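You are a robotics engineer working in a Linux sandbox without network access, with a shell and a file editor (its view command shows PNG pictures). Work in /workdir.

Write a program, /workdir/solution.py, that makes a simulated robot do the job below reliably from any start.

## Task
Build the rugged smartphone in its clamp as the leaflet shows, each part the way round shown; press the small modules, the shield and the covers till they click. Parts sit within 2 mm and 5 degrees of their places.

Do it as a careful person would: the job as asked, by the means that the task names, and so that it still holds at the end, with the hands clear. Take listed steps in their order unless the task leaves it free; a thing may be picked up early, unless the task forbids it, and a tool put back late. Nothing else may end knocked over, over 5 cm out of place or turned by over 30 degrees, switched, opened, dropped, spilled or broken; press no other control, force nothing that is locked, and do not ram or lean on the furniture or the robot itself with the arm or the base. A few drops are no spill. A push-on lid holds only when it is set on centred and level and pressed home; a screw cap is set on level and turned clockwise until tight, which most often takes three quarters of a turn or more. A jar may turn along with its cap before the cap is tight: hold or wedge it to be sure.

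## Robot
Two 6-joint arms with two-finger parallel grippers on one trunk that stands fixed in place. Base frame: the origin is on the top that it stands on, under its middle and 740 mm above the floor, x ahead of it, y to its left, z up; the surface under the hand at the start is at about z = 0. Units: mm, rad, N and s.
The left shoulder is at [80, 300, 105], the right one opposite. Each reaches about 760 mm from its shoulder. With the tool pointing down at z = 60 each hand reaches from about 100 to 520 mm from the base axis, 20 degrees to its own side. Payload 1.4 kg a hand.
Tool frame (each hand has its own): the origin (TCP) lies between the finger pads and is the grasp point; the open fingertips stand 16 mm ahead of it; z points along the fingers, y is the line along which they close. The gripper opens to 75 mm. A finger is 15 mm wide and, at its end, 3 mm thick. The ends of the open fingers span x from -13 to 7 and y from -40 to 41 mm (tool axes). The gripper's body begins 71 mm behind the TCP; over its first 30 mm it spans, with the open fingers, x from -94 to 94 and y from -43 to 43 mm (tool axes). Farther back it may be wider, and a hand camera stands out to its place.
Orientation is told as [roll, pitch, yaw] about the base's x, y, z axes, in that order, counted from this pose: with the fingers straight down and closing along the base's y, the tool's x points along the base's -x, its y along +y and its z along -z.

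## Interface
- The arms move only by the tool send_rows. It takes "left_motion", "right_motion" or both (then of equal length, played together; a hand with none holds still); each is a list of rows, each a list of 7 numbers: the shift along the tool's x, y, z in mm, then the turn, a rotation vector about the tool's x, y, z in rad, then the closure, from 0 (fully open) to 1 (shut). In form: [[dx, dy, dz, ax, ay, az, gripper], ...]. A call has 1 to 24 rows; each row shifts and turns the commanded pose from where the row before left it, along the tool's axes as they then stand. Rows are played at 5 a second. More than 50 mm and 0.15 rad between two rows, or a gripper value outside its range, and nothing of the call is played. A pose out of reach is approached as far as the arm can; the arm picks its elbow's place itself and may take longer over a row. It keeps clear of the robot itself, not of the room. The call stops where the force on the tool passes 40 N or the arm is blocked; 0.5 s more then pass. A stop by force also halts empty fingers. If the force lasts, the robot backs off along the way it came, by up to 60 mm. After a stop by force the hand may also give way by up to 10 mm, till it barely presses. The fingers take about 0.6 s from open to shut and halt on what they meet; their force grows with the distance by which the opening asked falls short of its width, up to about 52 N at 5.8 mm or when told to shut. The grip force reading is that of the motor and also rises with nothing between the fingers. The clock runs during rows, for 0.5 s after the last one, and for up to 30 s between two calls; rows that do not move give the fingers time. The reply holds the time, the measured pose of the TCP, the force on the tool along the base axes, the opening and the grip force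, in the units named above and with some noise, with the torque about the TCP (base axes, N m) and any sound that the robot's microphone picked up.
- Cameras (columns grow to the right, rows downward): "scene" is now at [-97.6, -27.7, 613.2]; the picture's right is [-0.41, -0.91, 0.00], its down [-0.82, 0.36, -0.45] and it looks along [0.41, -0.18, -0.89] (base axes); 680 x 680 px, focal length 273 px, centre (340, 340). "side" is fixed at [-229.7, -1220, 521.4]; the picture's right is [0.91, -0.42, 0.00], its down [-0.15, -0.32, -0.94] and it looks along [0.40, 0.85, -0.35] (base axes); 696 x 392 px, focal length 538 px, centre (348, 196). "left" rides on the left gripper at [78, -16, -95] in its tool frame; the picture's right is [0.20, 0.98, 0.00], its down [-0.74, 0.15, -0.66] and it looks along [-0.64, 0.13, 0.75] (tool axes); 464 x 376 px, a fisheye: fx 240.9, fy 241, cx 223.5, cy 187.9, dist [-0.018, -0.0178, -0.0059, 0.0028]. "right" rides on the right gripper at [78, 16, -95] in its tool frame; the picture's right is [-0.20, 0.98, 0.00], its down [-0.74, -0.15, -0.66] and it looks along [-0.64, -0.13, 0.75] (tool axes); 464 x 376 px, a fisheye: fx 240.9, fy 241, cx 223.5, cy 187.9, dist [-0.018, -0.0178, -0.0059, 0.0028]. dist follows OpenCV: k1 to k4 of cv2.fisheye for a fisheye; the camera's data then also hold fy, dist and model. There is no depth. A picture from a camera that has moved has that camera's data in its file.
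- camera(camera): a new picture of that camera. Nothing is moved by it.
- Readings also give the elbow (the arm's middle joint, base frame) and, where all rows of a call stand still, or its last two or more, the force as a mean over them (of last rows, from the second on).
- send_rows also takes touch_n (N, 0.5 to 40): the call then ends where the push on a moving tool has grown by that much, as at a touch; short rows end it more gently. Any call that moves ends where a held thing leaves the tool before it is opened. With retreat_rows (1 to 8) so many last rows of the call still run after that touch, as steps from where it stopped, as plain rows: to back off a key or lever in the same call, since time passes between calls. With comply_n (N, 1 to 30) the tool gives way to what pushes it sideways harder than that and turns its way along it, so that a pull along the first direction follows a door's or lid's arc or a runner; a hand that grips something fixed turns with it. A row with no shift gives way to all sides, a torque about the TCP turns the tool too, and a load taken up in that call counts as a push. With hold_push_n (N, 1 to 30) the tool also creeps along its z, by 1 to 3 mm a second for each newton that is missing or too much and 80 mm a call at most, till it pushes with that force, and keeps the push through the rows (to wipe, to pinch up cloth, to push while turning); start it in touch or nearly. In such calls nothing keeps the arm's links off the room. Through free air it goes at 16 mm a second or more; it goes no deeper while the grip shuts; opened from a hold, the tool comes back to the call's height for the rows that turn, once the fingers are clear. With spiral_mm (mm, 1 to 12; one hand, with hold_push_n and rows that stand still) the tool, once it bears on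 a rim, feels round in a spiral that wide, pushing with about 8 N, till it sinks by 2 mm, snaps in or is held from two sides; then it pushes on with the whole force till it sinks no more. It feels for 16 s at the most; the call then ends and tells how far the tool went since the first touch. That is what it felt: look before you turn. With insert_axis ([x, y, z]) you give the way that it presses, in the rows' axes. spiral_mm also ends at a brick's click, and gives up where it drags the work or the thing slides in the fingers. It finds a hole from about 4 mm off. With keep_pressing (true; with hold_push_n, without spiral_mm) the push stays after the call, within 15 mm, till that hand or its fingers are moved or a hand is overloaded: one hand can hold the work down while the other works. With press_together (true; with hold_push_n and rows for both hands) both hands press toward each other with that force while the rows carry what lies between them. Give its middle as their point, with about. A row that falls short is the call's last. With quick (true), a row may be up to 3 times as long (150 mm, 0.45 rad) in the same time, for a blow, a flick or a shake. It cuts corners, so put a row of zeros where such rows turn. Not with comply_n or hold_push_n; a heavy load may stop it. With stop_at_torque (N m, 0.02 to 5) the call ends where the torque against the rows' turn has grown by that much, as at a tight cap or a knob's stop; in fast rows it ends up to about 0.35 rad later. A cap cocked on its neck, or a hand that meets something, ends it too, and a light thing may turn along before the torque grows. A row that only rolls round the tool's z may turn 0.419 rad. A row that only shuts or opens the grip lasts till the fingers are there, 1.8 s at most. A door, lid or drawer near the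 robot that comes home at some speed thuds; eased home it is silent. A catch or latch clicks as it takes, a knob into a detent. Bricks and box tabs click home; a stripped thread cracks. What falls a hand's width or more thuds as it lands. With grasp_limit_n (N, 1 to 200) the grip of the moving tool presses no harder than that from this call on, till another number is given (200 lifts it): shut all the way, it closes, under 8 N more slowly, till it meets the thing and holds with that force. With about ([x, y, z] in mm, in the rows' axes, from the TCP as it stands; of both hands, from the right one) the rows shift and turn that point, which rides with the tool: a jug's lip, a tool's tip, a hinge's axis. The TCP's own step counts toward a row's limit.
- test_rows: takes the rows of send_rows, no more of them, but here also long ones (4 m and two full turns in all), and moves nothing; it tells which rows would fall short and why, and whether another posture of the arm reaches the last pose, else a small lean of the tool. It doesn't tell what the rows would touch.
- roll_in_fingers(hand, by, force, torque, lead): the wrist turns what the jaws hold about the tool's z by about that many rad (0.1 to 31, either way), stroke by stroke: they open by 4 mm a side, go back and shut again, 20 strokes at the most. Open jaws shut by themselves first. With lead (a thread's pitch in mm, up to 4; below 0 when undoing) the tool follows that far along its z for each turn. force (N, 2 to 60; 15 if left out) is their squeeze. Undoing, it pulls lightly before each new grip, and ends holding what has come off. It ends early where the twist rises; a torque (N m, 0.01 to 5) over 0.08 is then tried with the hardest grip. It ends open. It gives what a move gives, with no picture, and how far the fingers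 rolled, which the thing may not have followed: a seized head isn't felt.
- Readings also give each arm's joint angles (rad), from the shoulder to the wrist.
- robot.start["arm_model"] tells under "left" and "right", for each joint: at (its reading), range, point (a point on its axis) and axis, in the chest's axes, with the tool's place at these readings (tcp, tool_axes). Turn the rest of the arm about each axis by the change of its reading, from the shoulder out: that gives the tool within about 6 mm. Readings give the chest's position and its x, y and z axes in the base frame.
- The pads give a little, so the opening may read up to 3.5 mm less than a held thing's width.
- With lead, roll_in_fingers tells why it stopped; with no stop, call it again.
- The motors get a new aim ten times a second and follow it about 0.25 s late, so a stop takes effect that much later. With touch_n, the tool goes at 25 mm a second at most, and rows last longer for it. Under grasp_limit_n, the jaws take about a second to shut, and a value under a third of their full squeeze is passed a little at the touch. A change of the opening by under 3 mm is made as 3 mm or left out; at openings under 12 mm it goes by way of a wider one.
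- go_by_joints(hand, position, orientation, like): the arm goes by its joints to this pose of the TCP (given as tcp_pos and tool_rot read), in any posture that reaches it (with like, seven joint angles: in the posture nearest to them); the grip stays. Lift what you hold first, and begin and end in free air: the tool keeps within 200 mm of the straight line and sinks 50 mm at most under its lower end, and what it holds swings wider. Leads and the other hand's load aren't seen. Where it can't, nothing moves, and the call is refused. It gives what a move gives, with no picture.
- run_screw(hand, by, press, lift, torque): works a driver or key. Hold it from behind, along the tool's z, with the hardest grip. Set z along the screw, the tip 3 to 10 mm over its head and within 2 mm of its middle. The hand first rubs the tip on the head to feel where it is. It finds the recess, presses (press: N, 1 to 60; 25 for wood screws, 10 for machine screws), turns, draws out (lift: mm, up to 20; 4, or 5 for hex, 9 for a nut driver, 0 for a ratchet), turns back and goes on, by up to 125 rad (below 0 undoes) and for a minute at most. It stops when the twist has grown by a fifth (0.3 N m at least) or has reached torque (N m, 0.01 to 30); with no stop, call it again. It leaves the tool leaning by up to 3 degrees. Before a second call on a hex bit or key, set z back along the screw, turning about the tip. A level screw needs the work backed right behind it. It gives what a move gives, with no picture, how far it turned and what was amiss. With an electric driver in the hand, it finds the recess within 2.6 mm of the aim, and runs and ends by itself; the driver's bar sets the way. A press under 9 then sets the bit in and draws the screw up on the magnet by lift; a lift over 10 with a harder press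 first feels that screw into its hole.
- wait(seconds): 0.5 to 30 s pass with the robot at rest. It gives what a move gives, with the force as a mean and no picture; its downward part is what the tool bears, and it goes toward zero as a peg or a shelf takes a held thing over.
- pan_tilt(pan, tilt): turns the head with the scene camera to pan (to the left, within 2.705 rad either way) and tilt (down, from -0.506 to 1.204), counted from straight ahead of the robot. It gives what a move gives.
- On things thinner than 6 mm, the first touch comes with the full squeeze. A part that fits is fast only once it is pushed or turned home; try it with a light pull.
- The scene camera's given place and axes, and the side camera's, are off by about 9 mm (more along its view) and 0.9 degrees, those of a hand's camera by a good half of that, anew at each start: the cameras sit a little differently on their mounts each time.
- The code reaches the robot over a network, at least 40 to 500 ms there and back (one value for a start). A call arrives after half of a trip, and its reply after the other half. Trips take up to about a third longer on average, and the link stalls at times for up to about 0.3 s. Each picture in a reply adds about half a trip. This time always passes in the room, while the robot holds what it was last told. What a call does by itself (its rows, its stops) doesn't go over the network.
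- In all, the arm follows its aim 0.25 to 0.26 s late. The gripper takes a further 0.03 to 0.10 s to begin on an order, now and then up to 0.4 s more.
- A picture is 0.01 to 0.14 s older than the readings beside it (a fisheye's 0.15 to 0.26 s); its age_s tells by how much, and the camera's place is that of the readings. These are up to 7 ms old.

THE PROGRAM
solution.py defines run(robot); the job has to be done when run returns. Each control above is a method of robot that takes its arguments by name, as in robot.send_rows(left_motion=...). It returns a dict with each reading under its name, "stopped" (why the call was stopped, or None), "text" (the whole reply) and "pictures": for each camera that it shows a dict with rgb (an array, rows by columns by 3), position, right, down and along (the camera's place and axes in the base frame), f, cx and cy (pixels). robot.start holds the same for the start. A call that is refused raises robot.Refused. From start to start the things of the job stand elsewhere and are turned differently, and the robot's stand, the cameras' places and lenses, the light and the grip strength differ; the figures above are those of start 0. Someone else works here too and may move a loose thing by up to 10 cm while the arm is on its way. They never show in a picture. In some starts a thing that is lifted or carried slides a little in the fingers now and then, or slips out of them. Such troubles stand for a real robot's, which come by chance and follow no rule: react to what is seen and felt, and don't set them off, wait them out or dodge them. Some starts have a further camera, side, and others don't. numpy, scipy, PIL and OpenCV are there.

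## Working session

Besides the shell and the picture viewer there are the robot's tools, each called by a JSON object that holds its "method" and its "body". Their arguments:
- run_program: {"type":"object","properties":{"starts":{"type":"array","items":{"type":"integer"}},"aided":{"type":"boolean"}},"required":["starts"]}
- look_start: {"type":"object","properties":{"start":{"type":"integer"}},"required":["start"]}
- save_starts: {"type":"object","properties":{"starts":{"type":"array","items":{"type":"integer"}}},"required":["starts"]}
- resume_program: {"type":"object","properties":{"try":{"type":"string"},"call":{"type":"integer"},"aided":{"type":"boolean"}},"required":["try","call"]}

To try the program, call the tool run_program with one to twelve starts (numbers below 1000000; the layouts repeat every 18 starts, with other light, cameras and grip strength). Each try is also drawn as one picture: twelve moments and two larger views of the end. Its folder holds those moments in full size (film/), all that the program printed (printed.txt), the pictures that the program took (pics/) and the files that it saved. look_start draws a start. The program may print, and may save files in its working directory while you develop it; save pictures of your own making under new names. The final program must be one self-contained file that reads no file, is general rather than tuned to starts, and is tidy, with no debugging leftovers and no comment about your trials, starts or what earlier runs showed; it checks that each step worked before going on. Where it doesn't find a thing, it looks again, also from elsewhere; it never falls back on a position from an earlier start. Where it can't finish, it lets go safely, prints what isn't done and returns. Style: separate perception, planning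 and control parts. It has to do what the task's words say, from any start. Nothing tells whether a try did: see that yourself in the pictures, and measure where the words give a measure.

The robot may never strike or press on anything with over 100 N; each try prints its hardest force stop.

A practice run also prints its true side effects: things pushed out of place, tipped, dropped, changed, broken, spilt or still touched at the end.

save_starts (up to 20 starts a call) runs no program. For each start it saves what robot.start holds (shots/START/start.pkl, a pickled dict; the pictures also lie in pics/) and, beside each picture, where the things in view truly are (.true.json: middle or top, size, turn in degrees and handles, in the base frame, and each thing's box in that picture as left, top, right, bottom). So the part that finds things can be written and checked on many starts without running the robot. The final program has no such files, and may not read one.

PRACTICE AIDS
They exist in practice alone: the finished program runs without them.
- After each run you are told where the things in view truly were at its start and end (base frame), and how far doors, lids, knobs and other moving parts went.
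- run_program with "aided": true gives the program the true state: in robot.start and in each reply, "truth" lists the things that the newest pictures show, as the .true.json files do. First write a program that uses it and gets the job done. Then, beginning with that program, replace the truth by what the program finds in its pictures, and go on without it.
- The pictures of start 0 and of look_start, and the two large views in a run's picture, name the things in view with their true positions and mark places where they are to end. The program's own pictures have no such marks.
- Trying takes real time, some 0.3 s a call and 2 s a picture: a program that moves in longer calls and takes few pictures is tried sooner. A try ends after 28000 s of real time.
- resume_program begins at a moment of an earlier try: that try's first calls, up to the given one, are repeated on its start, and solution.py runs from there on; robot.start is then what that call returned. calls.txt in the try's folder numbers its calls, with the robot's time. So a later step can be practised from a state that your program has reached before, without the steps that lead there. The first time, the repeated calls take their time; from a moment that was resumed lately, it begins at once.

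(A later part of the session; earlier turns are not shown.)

View /workdir/pics/inside_061.png

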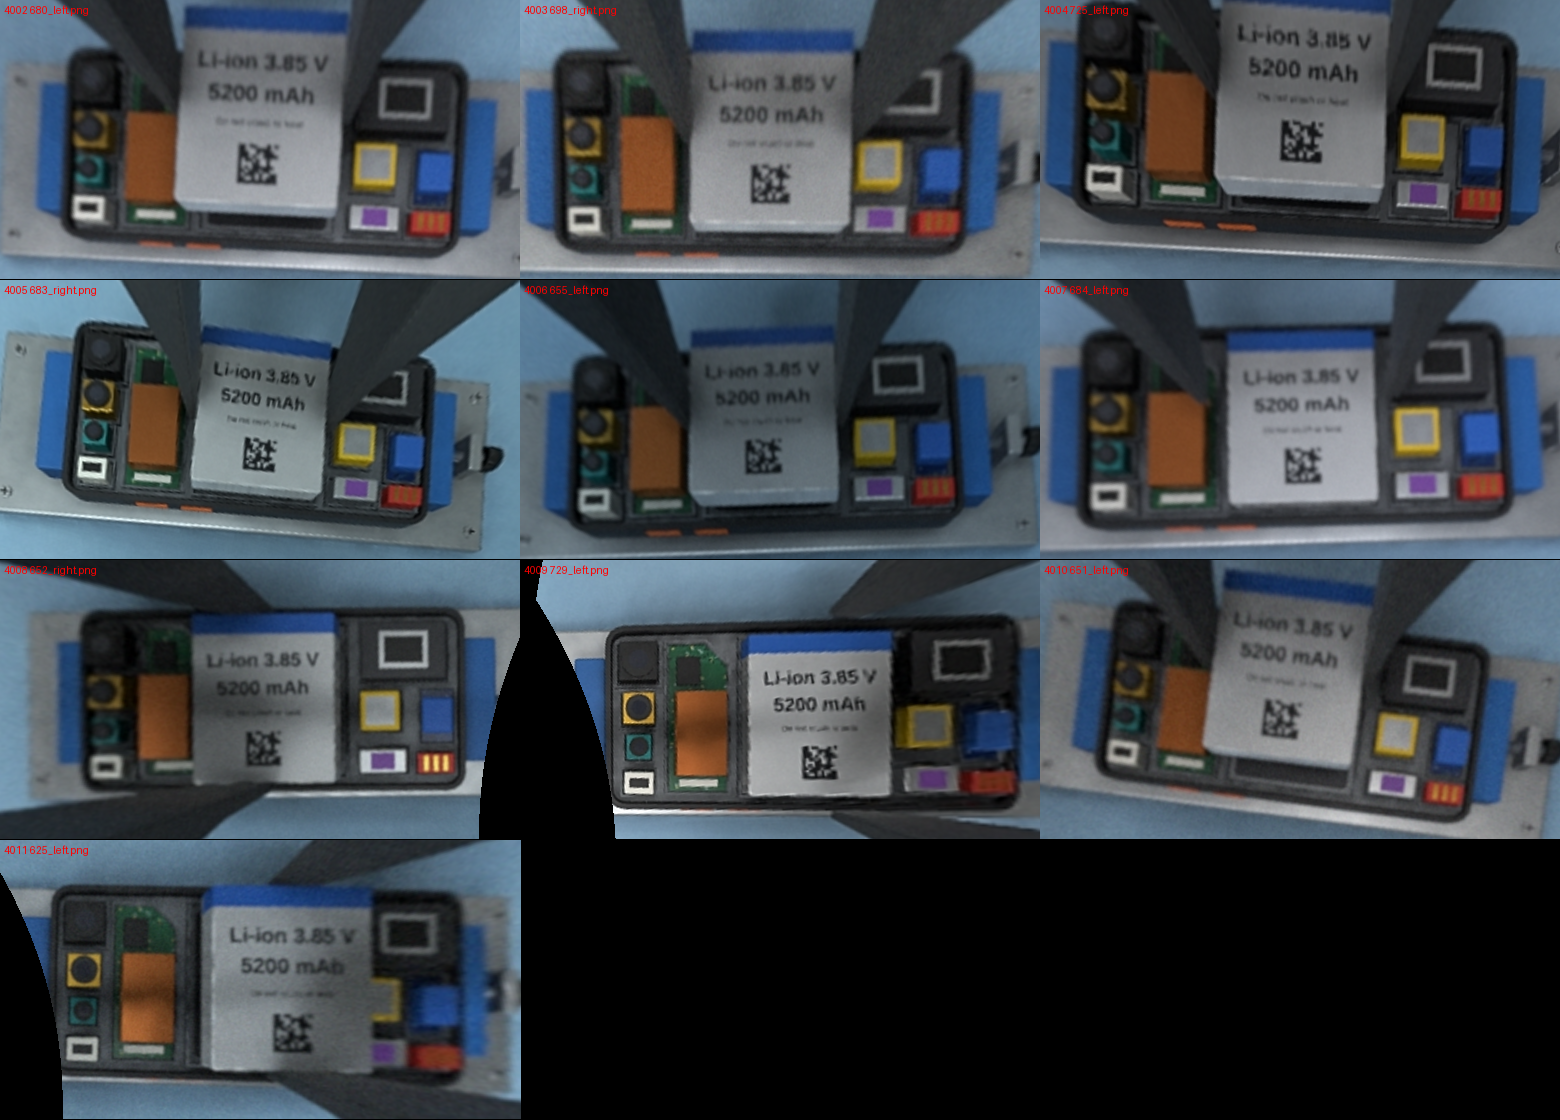

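View /workdir/runs/061_start4004/film.png

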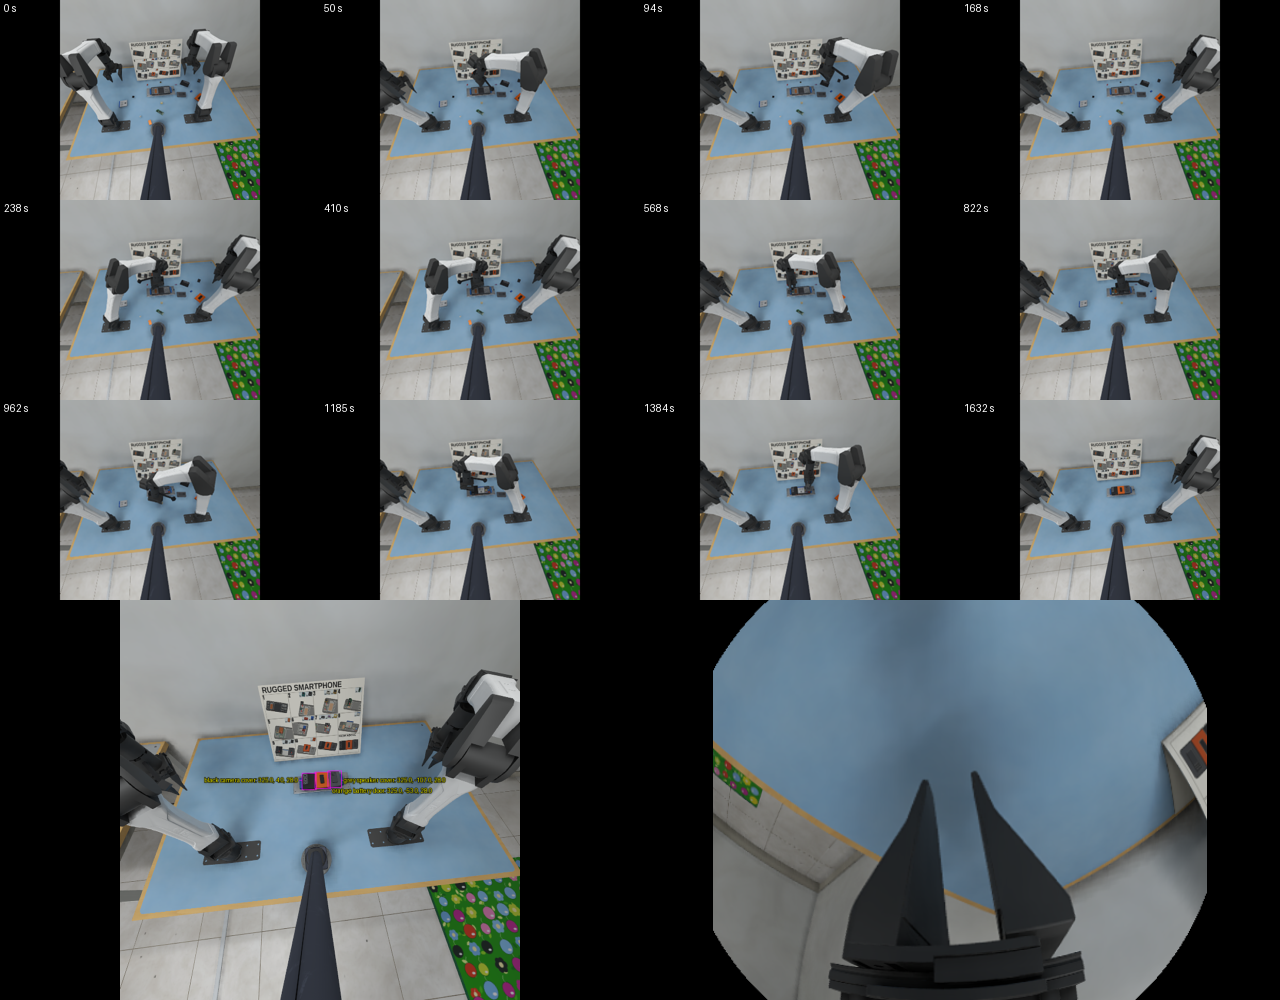

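{"method": "run_program", "body": {"starts": [4012,4013,4014,4015,4016,4017,4018,4019]}}

```text
start 4012: the program ran to its end; ended at 1169 s after 797 calls; force stops 0; side effects: none; picture: runs/062_start4012/film.png
truly, at the start (base frame, mm): green main board middle [212.0, 320.0, 4.0], turned -9.0 degrees; silver battery middle [288.0, -19.0, 5.0], turned -94.0 degrees; large black camera middle [303.0, 148.0, 4.0], turned 142.0 degrees; gold camera middle [280.0, 88.0, 4.0], turned -90.0 degrees; small teal camera middle [212.0, -51.0, 4.0], turned 10.0 degrees; white earpiece middle [456.0, -195.0, 4.0], turned -122.0 degrees; loudspeaker middle [462.0, 26.0, 4.0], turned 19.0 degrees; blue charging module middle [579.0, -309.0, 4.0], turned 35.0 degrees; yellow card reader middle [461.0, -123.0, 3.0], turned 111.0 degrees; silver buzzer middle [232.0, -383.0, 3.0], turned 69.0 degrees; red headphone jack middle [133.0, 201.0, 4.0], turned 21.0 degrees; black camera cover middle [214.0, -283.0, 7.0], turned -9.0 degrees; grey speaker cover middle [337.0, -236.0, 7.0], turned -146.0 degrees; orange battery door middle [372.0, -450.0, 7.0], turned 148.0 degrees; copper shield middle [478.0, 265.0, 3.0], turned 63.0 degrees; leaflet middle [624.0, -50.0, 133.0], turned -90.0 degrees
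truly, at the end (base frame, mm): green main board middle [375.0, -7.0, 22.0], turned -90.0 degrees; silver battery middle [375.0, -53.0, 23.0], turned -90.0 degrees; large black camera middle [398.0, 18.0, 23.0], turned 0.0 degrees; gold camera middle [378.0, 18.0, 23.0], turned -1.0 degrees; small teal camera middle [362.0, 18.0, 23.0], turned 0.0 degrees; white earpiece middle [347.0, 18.0, 22.0], turned -90.0 degrees; loudspeaker middle [395.0, -106.0, 22.0], turned -90.0 degrees; blue charging module middle [368.0, -120.0, 22.0], turned 90.0 degrees; yellow card reader middle [370.0, -96.0, 21.0], turned -180.0 degrees; red headphone jack middle [348.0, -119.0, 22.0], turned 90.0 degrees; black camera cover middle [375.0, 4.0, 28.0], turned -90.0 degrees; grey speaker cover middle [375.0, -107.0, 28.0], turned -90.0 degrees; orange battery door middle [375.0, -53.0, 28.0], turned -90.0 degrees; copper shield middle [368.0, -7.0, 24.0], turned -90.0 degrees
The phone is built.

start 4013: the program ran to its end; ended at 1241 s after 939 calls; force stops 0; side effects: none; picture: runs/062_start4013/film.png
truly, at the start (base frame, mm): green main board middle [294.0, 186.0, 4.0], turned -144.0 degrees; silver battery middle [197.0, 377.0, 5.0], turned 135.0 degrees; large black camera middle [424.0, 209.0, 4.0], turned 70.0 degrees; gold camera middle [384.0, 270.0, 4.0], turned 137.0 degrees; small teal camera middle [464.0, -54.0, 4.0], turned 178.0 degrees; white earpiece middle [468.0, 77.0, 4.0], turned 102.0 degrees; loudspeaker middle [377.0, -149.0, 4.0], turned 5.0 degrees; blue charging module middle [207.0, 194.0, 4.0], turned -18.0 degrees; yellow card reader middle [382.0, -103.0, 3.0], turned -45.0 degrees; silver buzzer middle [461.0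, -246.0, 3.0], turned -5.0 degrees; red headphone jack middle [294.0, -33.0, 4.0], turned -58.0 degrees; black camera cover middle [253.0, -321.0, 7.0], turned -63.0 degrees; grey speaker cover middle [254.0, -118.0, 7.0], turned -109.0 degrees; orange battery door middle [387.0, -316.0, 7.0], turned 26.0 degrees; copper shield middle [412.0, 371.0, 3.0], turned -81.0 degrees; leaflet middle [592.0, 59.0, 133.0], turned -88.0 degrees
truly, at the end (base frame, mm): green main board middle [375.0, 93.0, 22.0], turned -90.0 degrees; silver battery middle [375.0, 47.0, 23.0], turned -90.0 degrees; large black camera middle [398.0, 118.0, 23.0], turned -90.0 degrees; gold camera middle [378.0, 118.0, 23.0], turned 90.0 degrees; small teal camera middle [362.0, 118.0, 23.0], turned 180.0 degrees; white earpiece middle [347.0, 118.0, 22.0], turned 90.0 degrees; loudspeaker middle [395.0, -6.0, 22.0], turned -90.0 degrees; blue charging module middle [368.0, -20.0, 22.0], turned -90.0 degrees; silver buzzer middle [349.0, 3.0, 21.0], turned 90.0 degrees; red headphone jack middle [348.0, -19.0, 22.0], turned 90.0 degrees; black camera cover middle [375.0, 104.0, 28.0], turned -90.0 degrees; grey speaker cover middle [375.0, -7.0, 28.0], turned -90.0 degrees; orange battery door middle [375.0, 47.0, 28.0], turned -90.0 degrees; copper shield middle [368.0, 93.0, 24.0], turned -90.0 degrees
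Setback: the small teal camera is not where it was.
Setback: no good grip on the white earpiece.
The phone is built.

start 4014: the program ran to its end; ended at 1125 s after 654 calls; force stops 0; side effects: none; picture: runs/062_start4014/film.png
truly, at the start (base frame, mm): green main board middle [193.0, 18.0, 4.0], turned 5.0 degrees; silver battery middle [109.0, 69.0, 5.0], turned 41.0 degrees; large black camera middle [351.0, -106.0, 4.0], turned -136.0 degrees; gold camera middle [322.0, 42.0, 4.0], turned 40.0 degrees; small teal camera middle [164.0, -233.0, 4.0], turned -169.0 degrees; white earpiece middle [374.0, -7.0, 4.0], turned -77.0 degrees; loudspeaker middle [355.0, -204.0, 4.0], turned -64.0 degrees; blue charging module middle [355.0, -276.0, 4.0], turned -103.0 degrees; yellow card reader middle [244.0, -436.0, 3.0], turned -24.0 degrees; silver buzzer middle [186.0, -473.0, 3.0], turned 51.0 degrees; red headphone jack middle [187.0, -87.0, 4.0], turned -59.0 degrees; black camera cover middle [378.0, -391.0, 7.0], turned 180.0 degrees; grey speaker cover middle [278.0, -334.0, 7.0], turned -164.0 degrees; orange battery door middle [174.0, -348.0, 7.0], turned 157.0 degrees; copper shield middle [172.0, 164.0, 3.0], turned 75.0 degrees; leaflet middle [511.0, -123.0, 133.0], turned -91.0 degrees
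truly, at the end (base frame, mm): green main board middle [275.0, -57.0, 22.0], turned -90.0 degrees; silver battery middle [275.0, -103.0, 23.0], turned -90.0 degrees; large black camera middle [298.0, -32.0, 23.0], turned -180.0 degrees; gold camera middle [278.0, -32.0, 23.0], turned 90.0 degrees; small teal camera middle [262.0, -32.0, 23.0], turned 90.0 degrees; white earpiece middle [247.0, -32.0, 22.0], turned -90.0 degrees; loudspeaker middle [295.0, -156.0, 22.0], turned -90.0 degrees; blue charging module middle [268.0, -170.0, 22.0], turned 90.0 degrees; yellow card reader middle [270.0, -146.0, 21.0], turned -91.0 degrees; silver buzzer middle [249.0, -147.0, 21.0], turned 89.0 degrees; red headphone jack middle [248.0, -169.0, 22.0], turned 90.0 degrees; black camera cover middle [275.0, -46.0, 28.0], turned -90.0 degrees; grey speaker cover middle [275.0, -157.0, 28.0], turned -89.0 degrees; orange battery door middle [275.0, -103.0, 28.0], turned 90.0 degrees; copper shield middle [268.0, -57.0, 24.0], turned 90.0 degrees; leaflet middle [511.0, -123.0, 133.0], turned -91.0 degrees
The phone is built.

start 4015: the program ran to its end; ended at 1115 s after 794 calls; force stops 0; side effects: none; picture: runs/062_start4015/film.png
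truly, at the start (base frame, mm): green main board middle [128.0, 168.0, 4.0], turned 86.0 degrees; silver battery middle [303.0, 325.0, 5.0], turned 86.0 degrees; large black camera middle [377.0, 208.0, 4.0], turned -62.0 degrees; gold camera middle [219.0, 167.0, 4.0], turned 7.0 degrees; small teal camera middle [385.0, 63.0, 4.0], turned 86.0 degrees; white earpiece middle [298.0, 137.0, 4.0], turned 38.0 degrees; loudspeaker middle [179.0, 75.0, 4.0], turned 15.0 degrees; blue charging module middle [272.0, -253.0, 4.0], turned -155.0 degrees; yellow card reader middle [220.0, -312.0, 3.0], turned -167.0 degrees; silver buzzer middle [170.0, -59.0, 3.0], turned 61.0 degrees; red headphone jack middle [359.0, 23.0, 4.0], turned 16.0 degrees; black camera cover middle [311.0, -165.0, 7.0], turned 8.0 degrees; grey speaker cover middle [324.0, -372.0, 7.0], turned 87.0 degrees; orange battery door middle [187.0, -231.0, 7.0], turned 131.0 degrees; copper shield middle [199.0, 293.0, 3.0], turned 34.0 degrees; leaflet middle [524.0, 0.0, 133.0], turned -90.0 degrees
truly, at the end (base frame, mm): green main board middle [275.0, 43.0, 22.0], turned -90.0 degrees; silver battery middle [275.0, -3.0, 23.0], turned -90.0 degrees; large black camera middle [298.0, 68.0, 23.0], turned -90.0 degrees; gold camera middle [278.0, 68.0, 23.0], turned 90.0 degrees; small teal camera middle [262.0, 68.0, 23.0], turned 90.0 degrees; white earpiece middle [247.0, 68.0, 22.0], turned 89.0 degrees; loudspeaker middle [295.0, -56.0, 22.0], turned -90.0 degrees; blue charging module middle [268.0, -70.0, 22.0], turned -90.0 degrees; yellow card reader middle [270.0, -46.0, 21.0], turned 91.0 degrees; silver buzzer middle [249.0, -47.0, 21.0], turned 90.0 degrees; red headphone jack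 middle [248.0, -69.0, 22.0], turned -90.0 degrees; black camera cover middle [275.0, 54.0, 28.0], turned -90.0 degrees; grey speaker cover middle [275.0, -57.0, 28.0], turned -90.0 degrees; orange battery door middle [275.0, -3.0, 28.0], turned -90.0 degrees; copper shield middle [268.0, 43.0, 24.0], turned 90.0 degrees
Setback: no good grip on the green main board.
Setback: no good grip on the green main board.
Setback: no good grip on the green main board.
The phone is built.

start 4016: the program ran to its end; ended at 1143 s after 749 calls; force stops 1, the hardest at 40 N; side effects: none; picture: runs/062_start4016/film.png
truly, at the start (base frame, mm): green main board middle [306.0, 23.0, 4.0], turned -35.0 degrees; silver battery middle [378.0, 258.0, 5.0], turned 152.0 degrees; large black camera middle [427.0, 456.0, 4.0], turned 39.0 degrees; gold camera middle [435.0, 54.0, 4.0], turned -167.0 degrees; small teal camera middle [219.0, 19.0, 4.0], turned -147.0 degrees; white earpiece middle [227.0, 457.0, 4.0], turned 57.0 degrees; loudspeaker middle [447.0, 108.0, 4.0], turned 142.0 degrees; blue charging module middle [370.0, -94.0, 4.0], turned -178.0 degrees; yellow card reader middle [440.0, -36.0, 3.0], turned -139.0 degrees; silver buzzer middle [221.0, 102.0, 3.0], turned 122.0 degrees; red headphone jack middle [306.0, 215.0, 4.0], turned 79.0 degrees; black camera cover middle [186.0, -127.0, 7.0], turned 48.0 degrees; grey speaker cover middle [378.0, -183.0, 7.0], turned -151.0 degrees; orange battery door middle [411.0, -294.0, 7.0], turned -153.0 degrees; copper shield middle [259.0, 219.0, 3.0], turned -20.0 degrees; leaflet middle [600.0, -20.0, 133.0], turned -92.0 degrees
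truly, at the end (base frame, mm): green main board middle [375.0, 93.0, 22.0], turned -90.0 degrees; silver battery middle [375.0, 47.0, 23.0], turned -90.0 degrees; large black camera middle [398.0, 118.0, 23.0], turned 180.0 degrees; small teal camera middle [362.0, 118.0, 23.0], turned 180.0 degrees; loudspeaker middle [395.0, -6.0, 22.0], turned -90.0 degrees; yellow card reader middle [370.0, 4.0, 21.0], turned 90.0 degrees; silver buzzer middle [349.0, 3.0, 21.0], turned 90.0 degrees; black camera cover middle [375.0, 104.0, 28.0], turned -90.0 degrees; grey speaker cover middle [375.0, -7.0, 28.0], turned -89.0 degrees; orange battery door middle [375.0, 47.0, 28.0], turned 91.0 degrees; copper shield middle [368.0, 93.0, 24.0], turned -90.0 degrees
The phone is built.

start 4017: the program ran to its end; ended at 1340 s after 931 calls; force stops 0; side effects: none; picture: runs/062_start4017/film.png
truly, at the start (base frame, mm): green main board middle [514.0, 317.0, 4.0], turned 96.0 degrees; silver battery middle [192.0, 316.0, 5.0], turned 25.0 degrees; large black camera middle [171.0, 51.0, 4.0], turned -134.0 degrees; gold camera middle [279.0, 176.0, 4.0], turned 75.0 degrees; small teal camera middle [347.0, 210.0, 4.0], turned -114.0 degrees; white earpiece middle [443.0, -44.0, 4.0], turned -134.0 degrees; loudspeaker middle [487.0, -295.0, 4.0], turned -160.0 degrees; blue charging module middle [465.0, 123.0, 4.0], turned 169.0 degrees; yellow card reader middle [452.0, -7.0, 3.0], turned -104.0 degrees; silver buzzer middle [465.0, -89.0, 3.0], turned 179.0 degrees; red headphone jack middle [293.0, 306.0, 4.0], turned 41.0 degrees; black camera cover middle [311.0, -327.0, 7.0], turned 62.0 degrees; grey speaker cover middle [192.0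, -179.0, 7.0], turned -36.0 degrees; orange battery door middle [381.0, -176.0, 7.0], turned -24.0 degrees; copper shield middle [363.0, 266.0, 3.0], turned -39.0 degrees; leaflet middle [615.0, 31.0, 133.0], turned -89.0 degrees
truly, at the end (base frame, mm): green main board middle [375.0, 93.0, 22.0], turned -90.0 degrees; gold camera middle [378.0, 118.0, 23.0], turned 0.0 degrees; white earpiece middle [347.0, 118.0, 22.0], turned -90.0 degrees; loudspeaker middle [395.0, -6.0, 22.0], turned -90.0 degrees; blue charging module middle [368.0, -20.0, 22.0], turned 90.0 degrees; yellow card reader middle [370.0, 4.0, 21.0], turned 180.0 degrees; silver buzzer middle [349.0, 3.0, 21.0], turned -90.0 degrees; black camera cover middle [375.0, 104.0, 28.0], turned -90.0 degrees; grey speaker cover middle [375.0, -7.0, 28.0], turned -90.0 degrees; orange battery door middle [375.0, 47.0, 28.0], turned -90.0 degrees; copper shield middle [368.0, 93.0, 24.0], turned -90.0 degrees
The phone is built.

start 4018: the program ran to its end; ended at 1255 s after 894 calls; force stops 0; side effects: none; picture: runs/062_start4018/film.png
truly, at the start (base frame, mm): green main board middle [253.0, 162.0, 4.0], turned 46.0 degrees; silver battery middle [376.0, 225.0, 5.0], turned 105.0 degrees; large black camera middle [225.0, 97.0, 4.0], turned -171.0 degrees; gold camera middle [482.0, 27.0, 4.0], turned 28.0 degrees; small teal camera middle [224.0, 316.0, 4.0], turned 154.0 degrees; white earpiece middle [467.0, 163.0, 4.0], turned -58.0 degrees; loudspeaker middle [390.0, -232.0, 4.0], turned 153.0 degrees; blue charging module middle [415.0, -187.0, 4.0], turned -98.0 degrees; yellow card reader middle [502.0, -212.0, 3.0], turned 102.0 degrees; silver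 buzzer middle [275.0, -25.0, 3.0], turned -161.0 degrees; red headphone jack middle [364.0, 163.0, 4.0], turned 131.0 degrees; black camera cover middle [484.0, -318.0, 7.0], turned -151.0 degrees; grey speaker cover middle [236.0, -320.0, 7.0], turned -54.0 degrees; orange battery door middle [202.0, -198.0, 7.0], turned -25.0 degrees; copper shield middle [339.0, 112.0, 3.0], turned -89.0 degrees; leaflet middle [607.0, 26.0, 133.0], turned -90.0 degrees
truly, at the end (base frame, mm): green main board middle [375.0, -7.0, 22.0], turned -90.0 degrees; silver battery middle [375.0, -53.0, 23.0], turned -90.0 degrees; large black camera middle [398.0, 18.0, 23.0], turned -180.0 degrees; gold camera middle [378.0, 18.0, 23.0], turned 89.0 degrees; small teal camera middle [362.0, 18.0, 23.0], turned 0.0 degrees; white earpiece middle [347.0, 18.0, 22.0], turned -91.0 degrees; loudspeaker middle [395.0, -106.0, 22.0], turned 90.0 degrees; blue charging module middle [368.0, -120.0, 22.0], turned -90.0 degrees; yellow card reader middle [370.0, -96.0, 21.0], turned 0.0 degrees; silver buzzer middle [349.0, -97.0, 21.0], turned -90.0 degrees; red headphone jack middle [348.0, -119.0, 22.0], turned -91.0 degrees; black camera cover middle [375.0, 4.0, 28.0], turned -90.0 degrees; grey speaker cover middle [375.0, -107.0, 28.0], turned -90.0 degrees; orange battery door middle [375.0, -53.0, 28.0], turned -90.0 degrees; copper shield middle [368.0, -7.0, 24.0], turned -90.0 degrees
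Setback: the green main board did not go in.
Setback: the orange battery door did not go in.
The phone is built.

start 4019: the program ran to its end; ended at 1804 s after 1009 calls; force stops 0; side effects: none; picture: runs/062_start4019/film.png
truly, at the start (base frame, mm): green main board middle [282.0, 366.0, 4.0], turned 103.0 degrees; silver battery middle [337.0, 502.0, 5.0], turned -130.0 degrees; large black camera middle [127.0, 163.0, 4.0], turned 102.0 degrees; gold camera middle [167.0, 192.0, 4.0], turned 34.0 degrees; small teal camera middle [429.0, 232.0, 4.0], turned 173.0 degrees; loudspeaker middle [206.0, -215.0, 4.0], turned 161.0 degrees; blue charging module middle [153.0, -214.0, 4.0], turned 69.0 degrees; yellow card reader middle [198.0, -162.0, 3.0], turned 98.0 degrees; silver buzzer middle [251.0, 136.0, 3.0], turned -176.0 degrees; red headphone jack middle [375.0, 261.0, 4.0], turned -44.0 degrees; black camera cover middle [313.0, -147.0, 7.0], turned -74.0 degrees; grey speaker cover middle [64.0, 108.0, 7.0], turned 0.0 degrees; orange battery door middle [223.0, -48.0, 7.0], turned 165.0 degrees; copper shield middle [388.0, 67.0, 3.0], turned 10.0 degrees; leaflet middle [562.0, 24.0, 133.0], turned -91.0 degrees
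truly, at the end (base frame, mm): silver battery middle [325.0, 97.0, 23.0], turned -90.0 degrees; large black camera middle [348.0, 168.0, 23.0], turned 0.0 degrees; gold camera middle [328.0, 168.0, 23.0], turned 0.0 degrees; loudspeaker middle [345.0, 44.0, 22.0], turned 91.0 degrees; blue charging module middle [318.0, 30.0, 22.0], turned 90.0 degrees; yellow card reader middle [320.0, 54.0, 21.0], turned 0.0 degrees; silver buzzer middle [299.0, 53.0, 21.0], turned 90.0 degrees; black camera cover middle [325.0, 154.0, 28.0], turned -90.0 degrees; grey speaker cover middle [325.0, 43.0, 28.0], turned -90.0 degrees; orange battery door middle [325.0, 97.0, 28.0], turned 90.0 degrees; copper shield middle [318.0, 143.0, 24.0], turned -90.0 degrees
Setback: the black camera cover did not go in.
Setback: the orange battery door did not go in.
Setback: the orange battery door did not go in.
Setback: the orange battery door did not go in.
The phone is built.
```

```bash
cd /workdir && md5sum solution.py dev/clean_v4.py && python dev/inside.py 062 "{4012:(375,-50),4013:(375,50),4014:(275,-100),4015:(275,0),4016:(375,50),4017:(375,50),4018:(375,-50),4019:(325,100)}"; ls -la pics/inside_062.png; wc -l solution.py; grep -n "open(\|truth\|imwrite\|\.save\|pickle\|np.load" solution.py
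```

```text
e1772606b7ae673a9718ed44028fa0f4  solution.py
e1772606b7ae673a9718ed44028fa0f4  dev/clean_v4.py
-rw-r--r-- 1 agent agent 1283481 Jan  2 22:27 pics/inside_062.png
2247 solution.py
```

View /workdir/pics/inside_062.png

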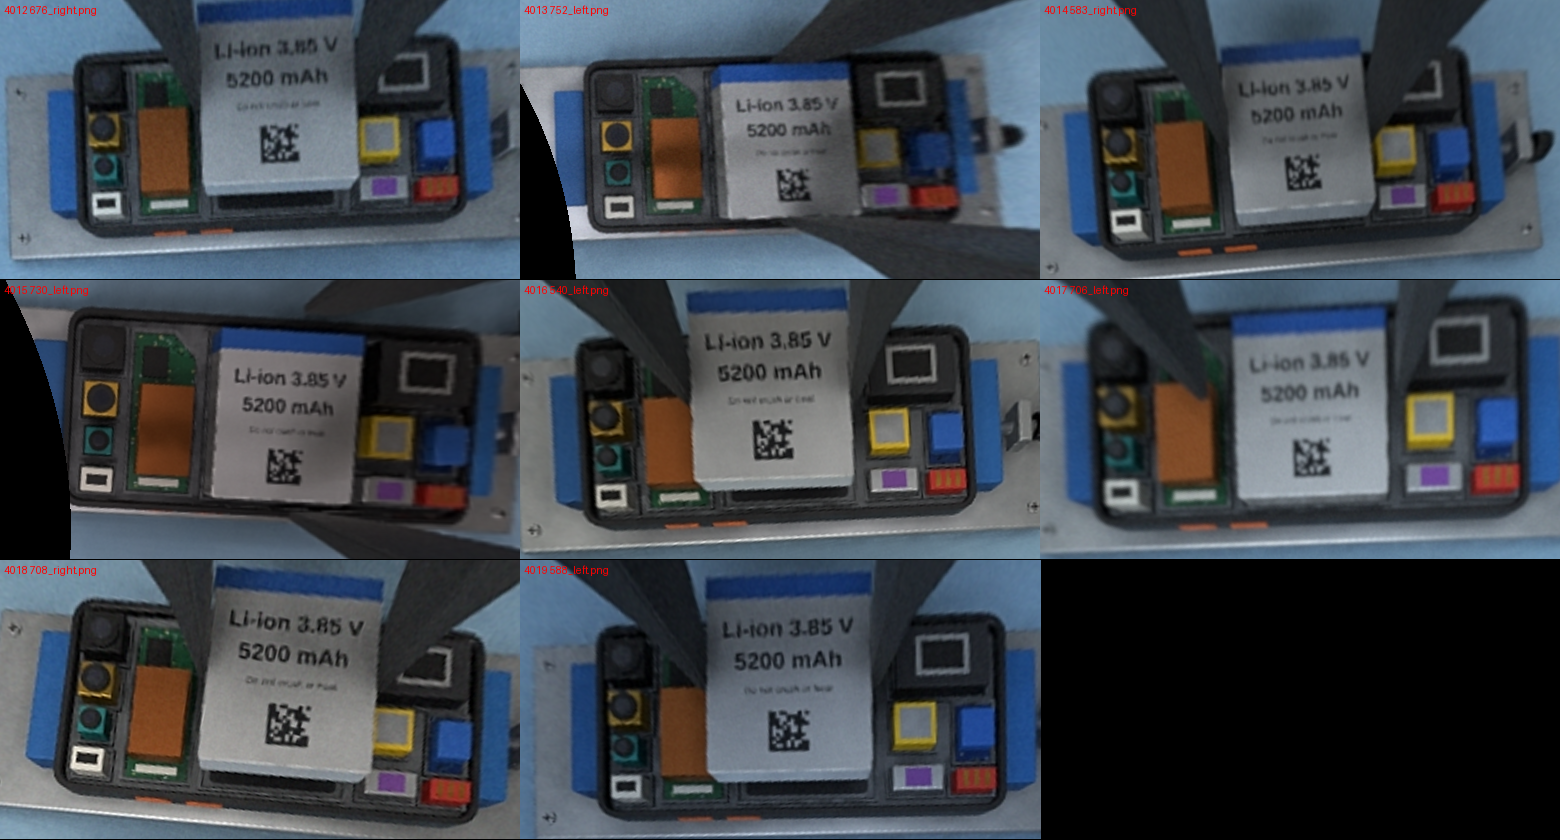

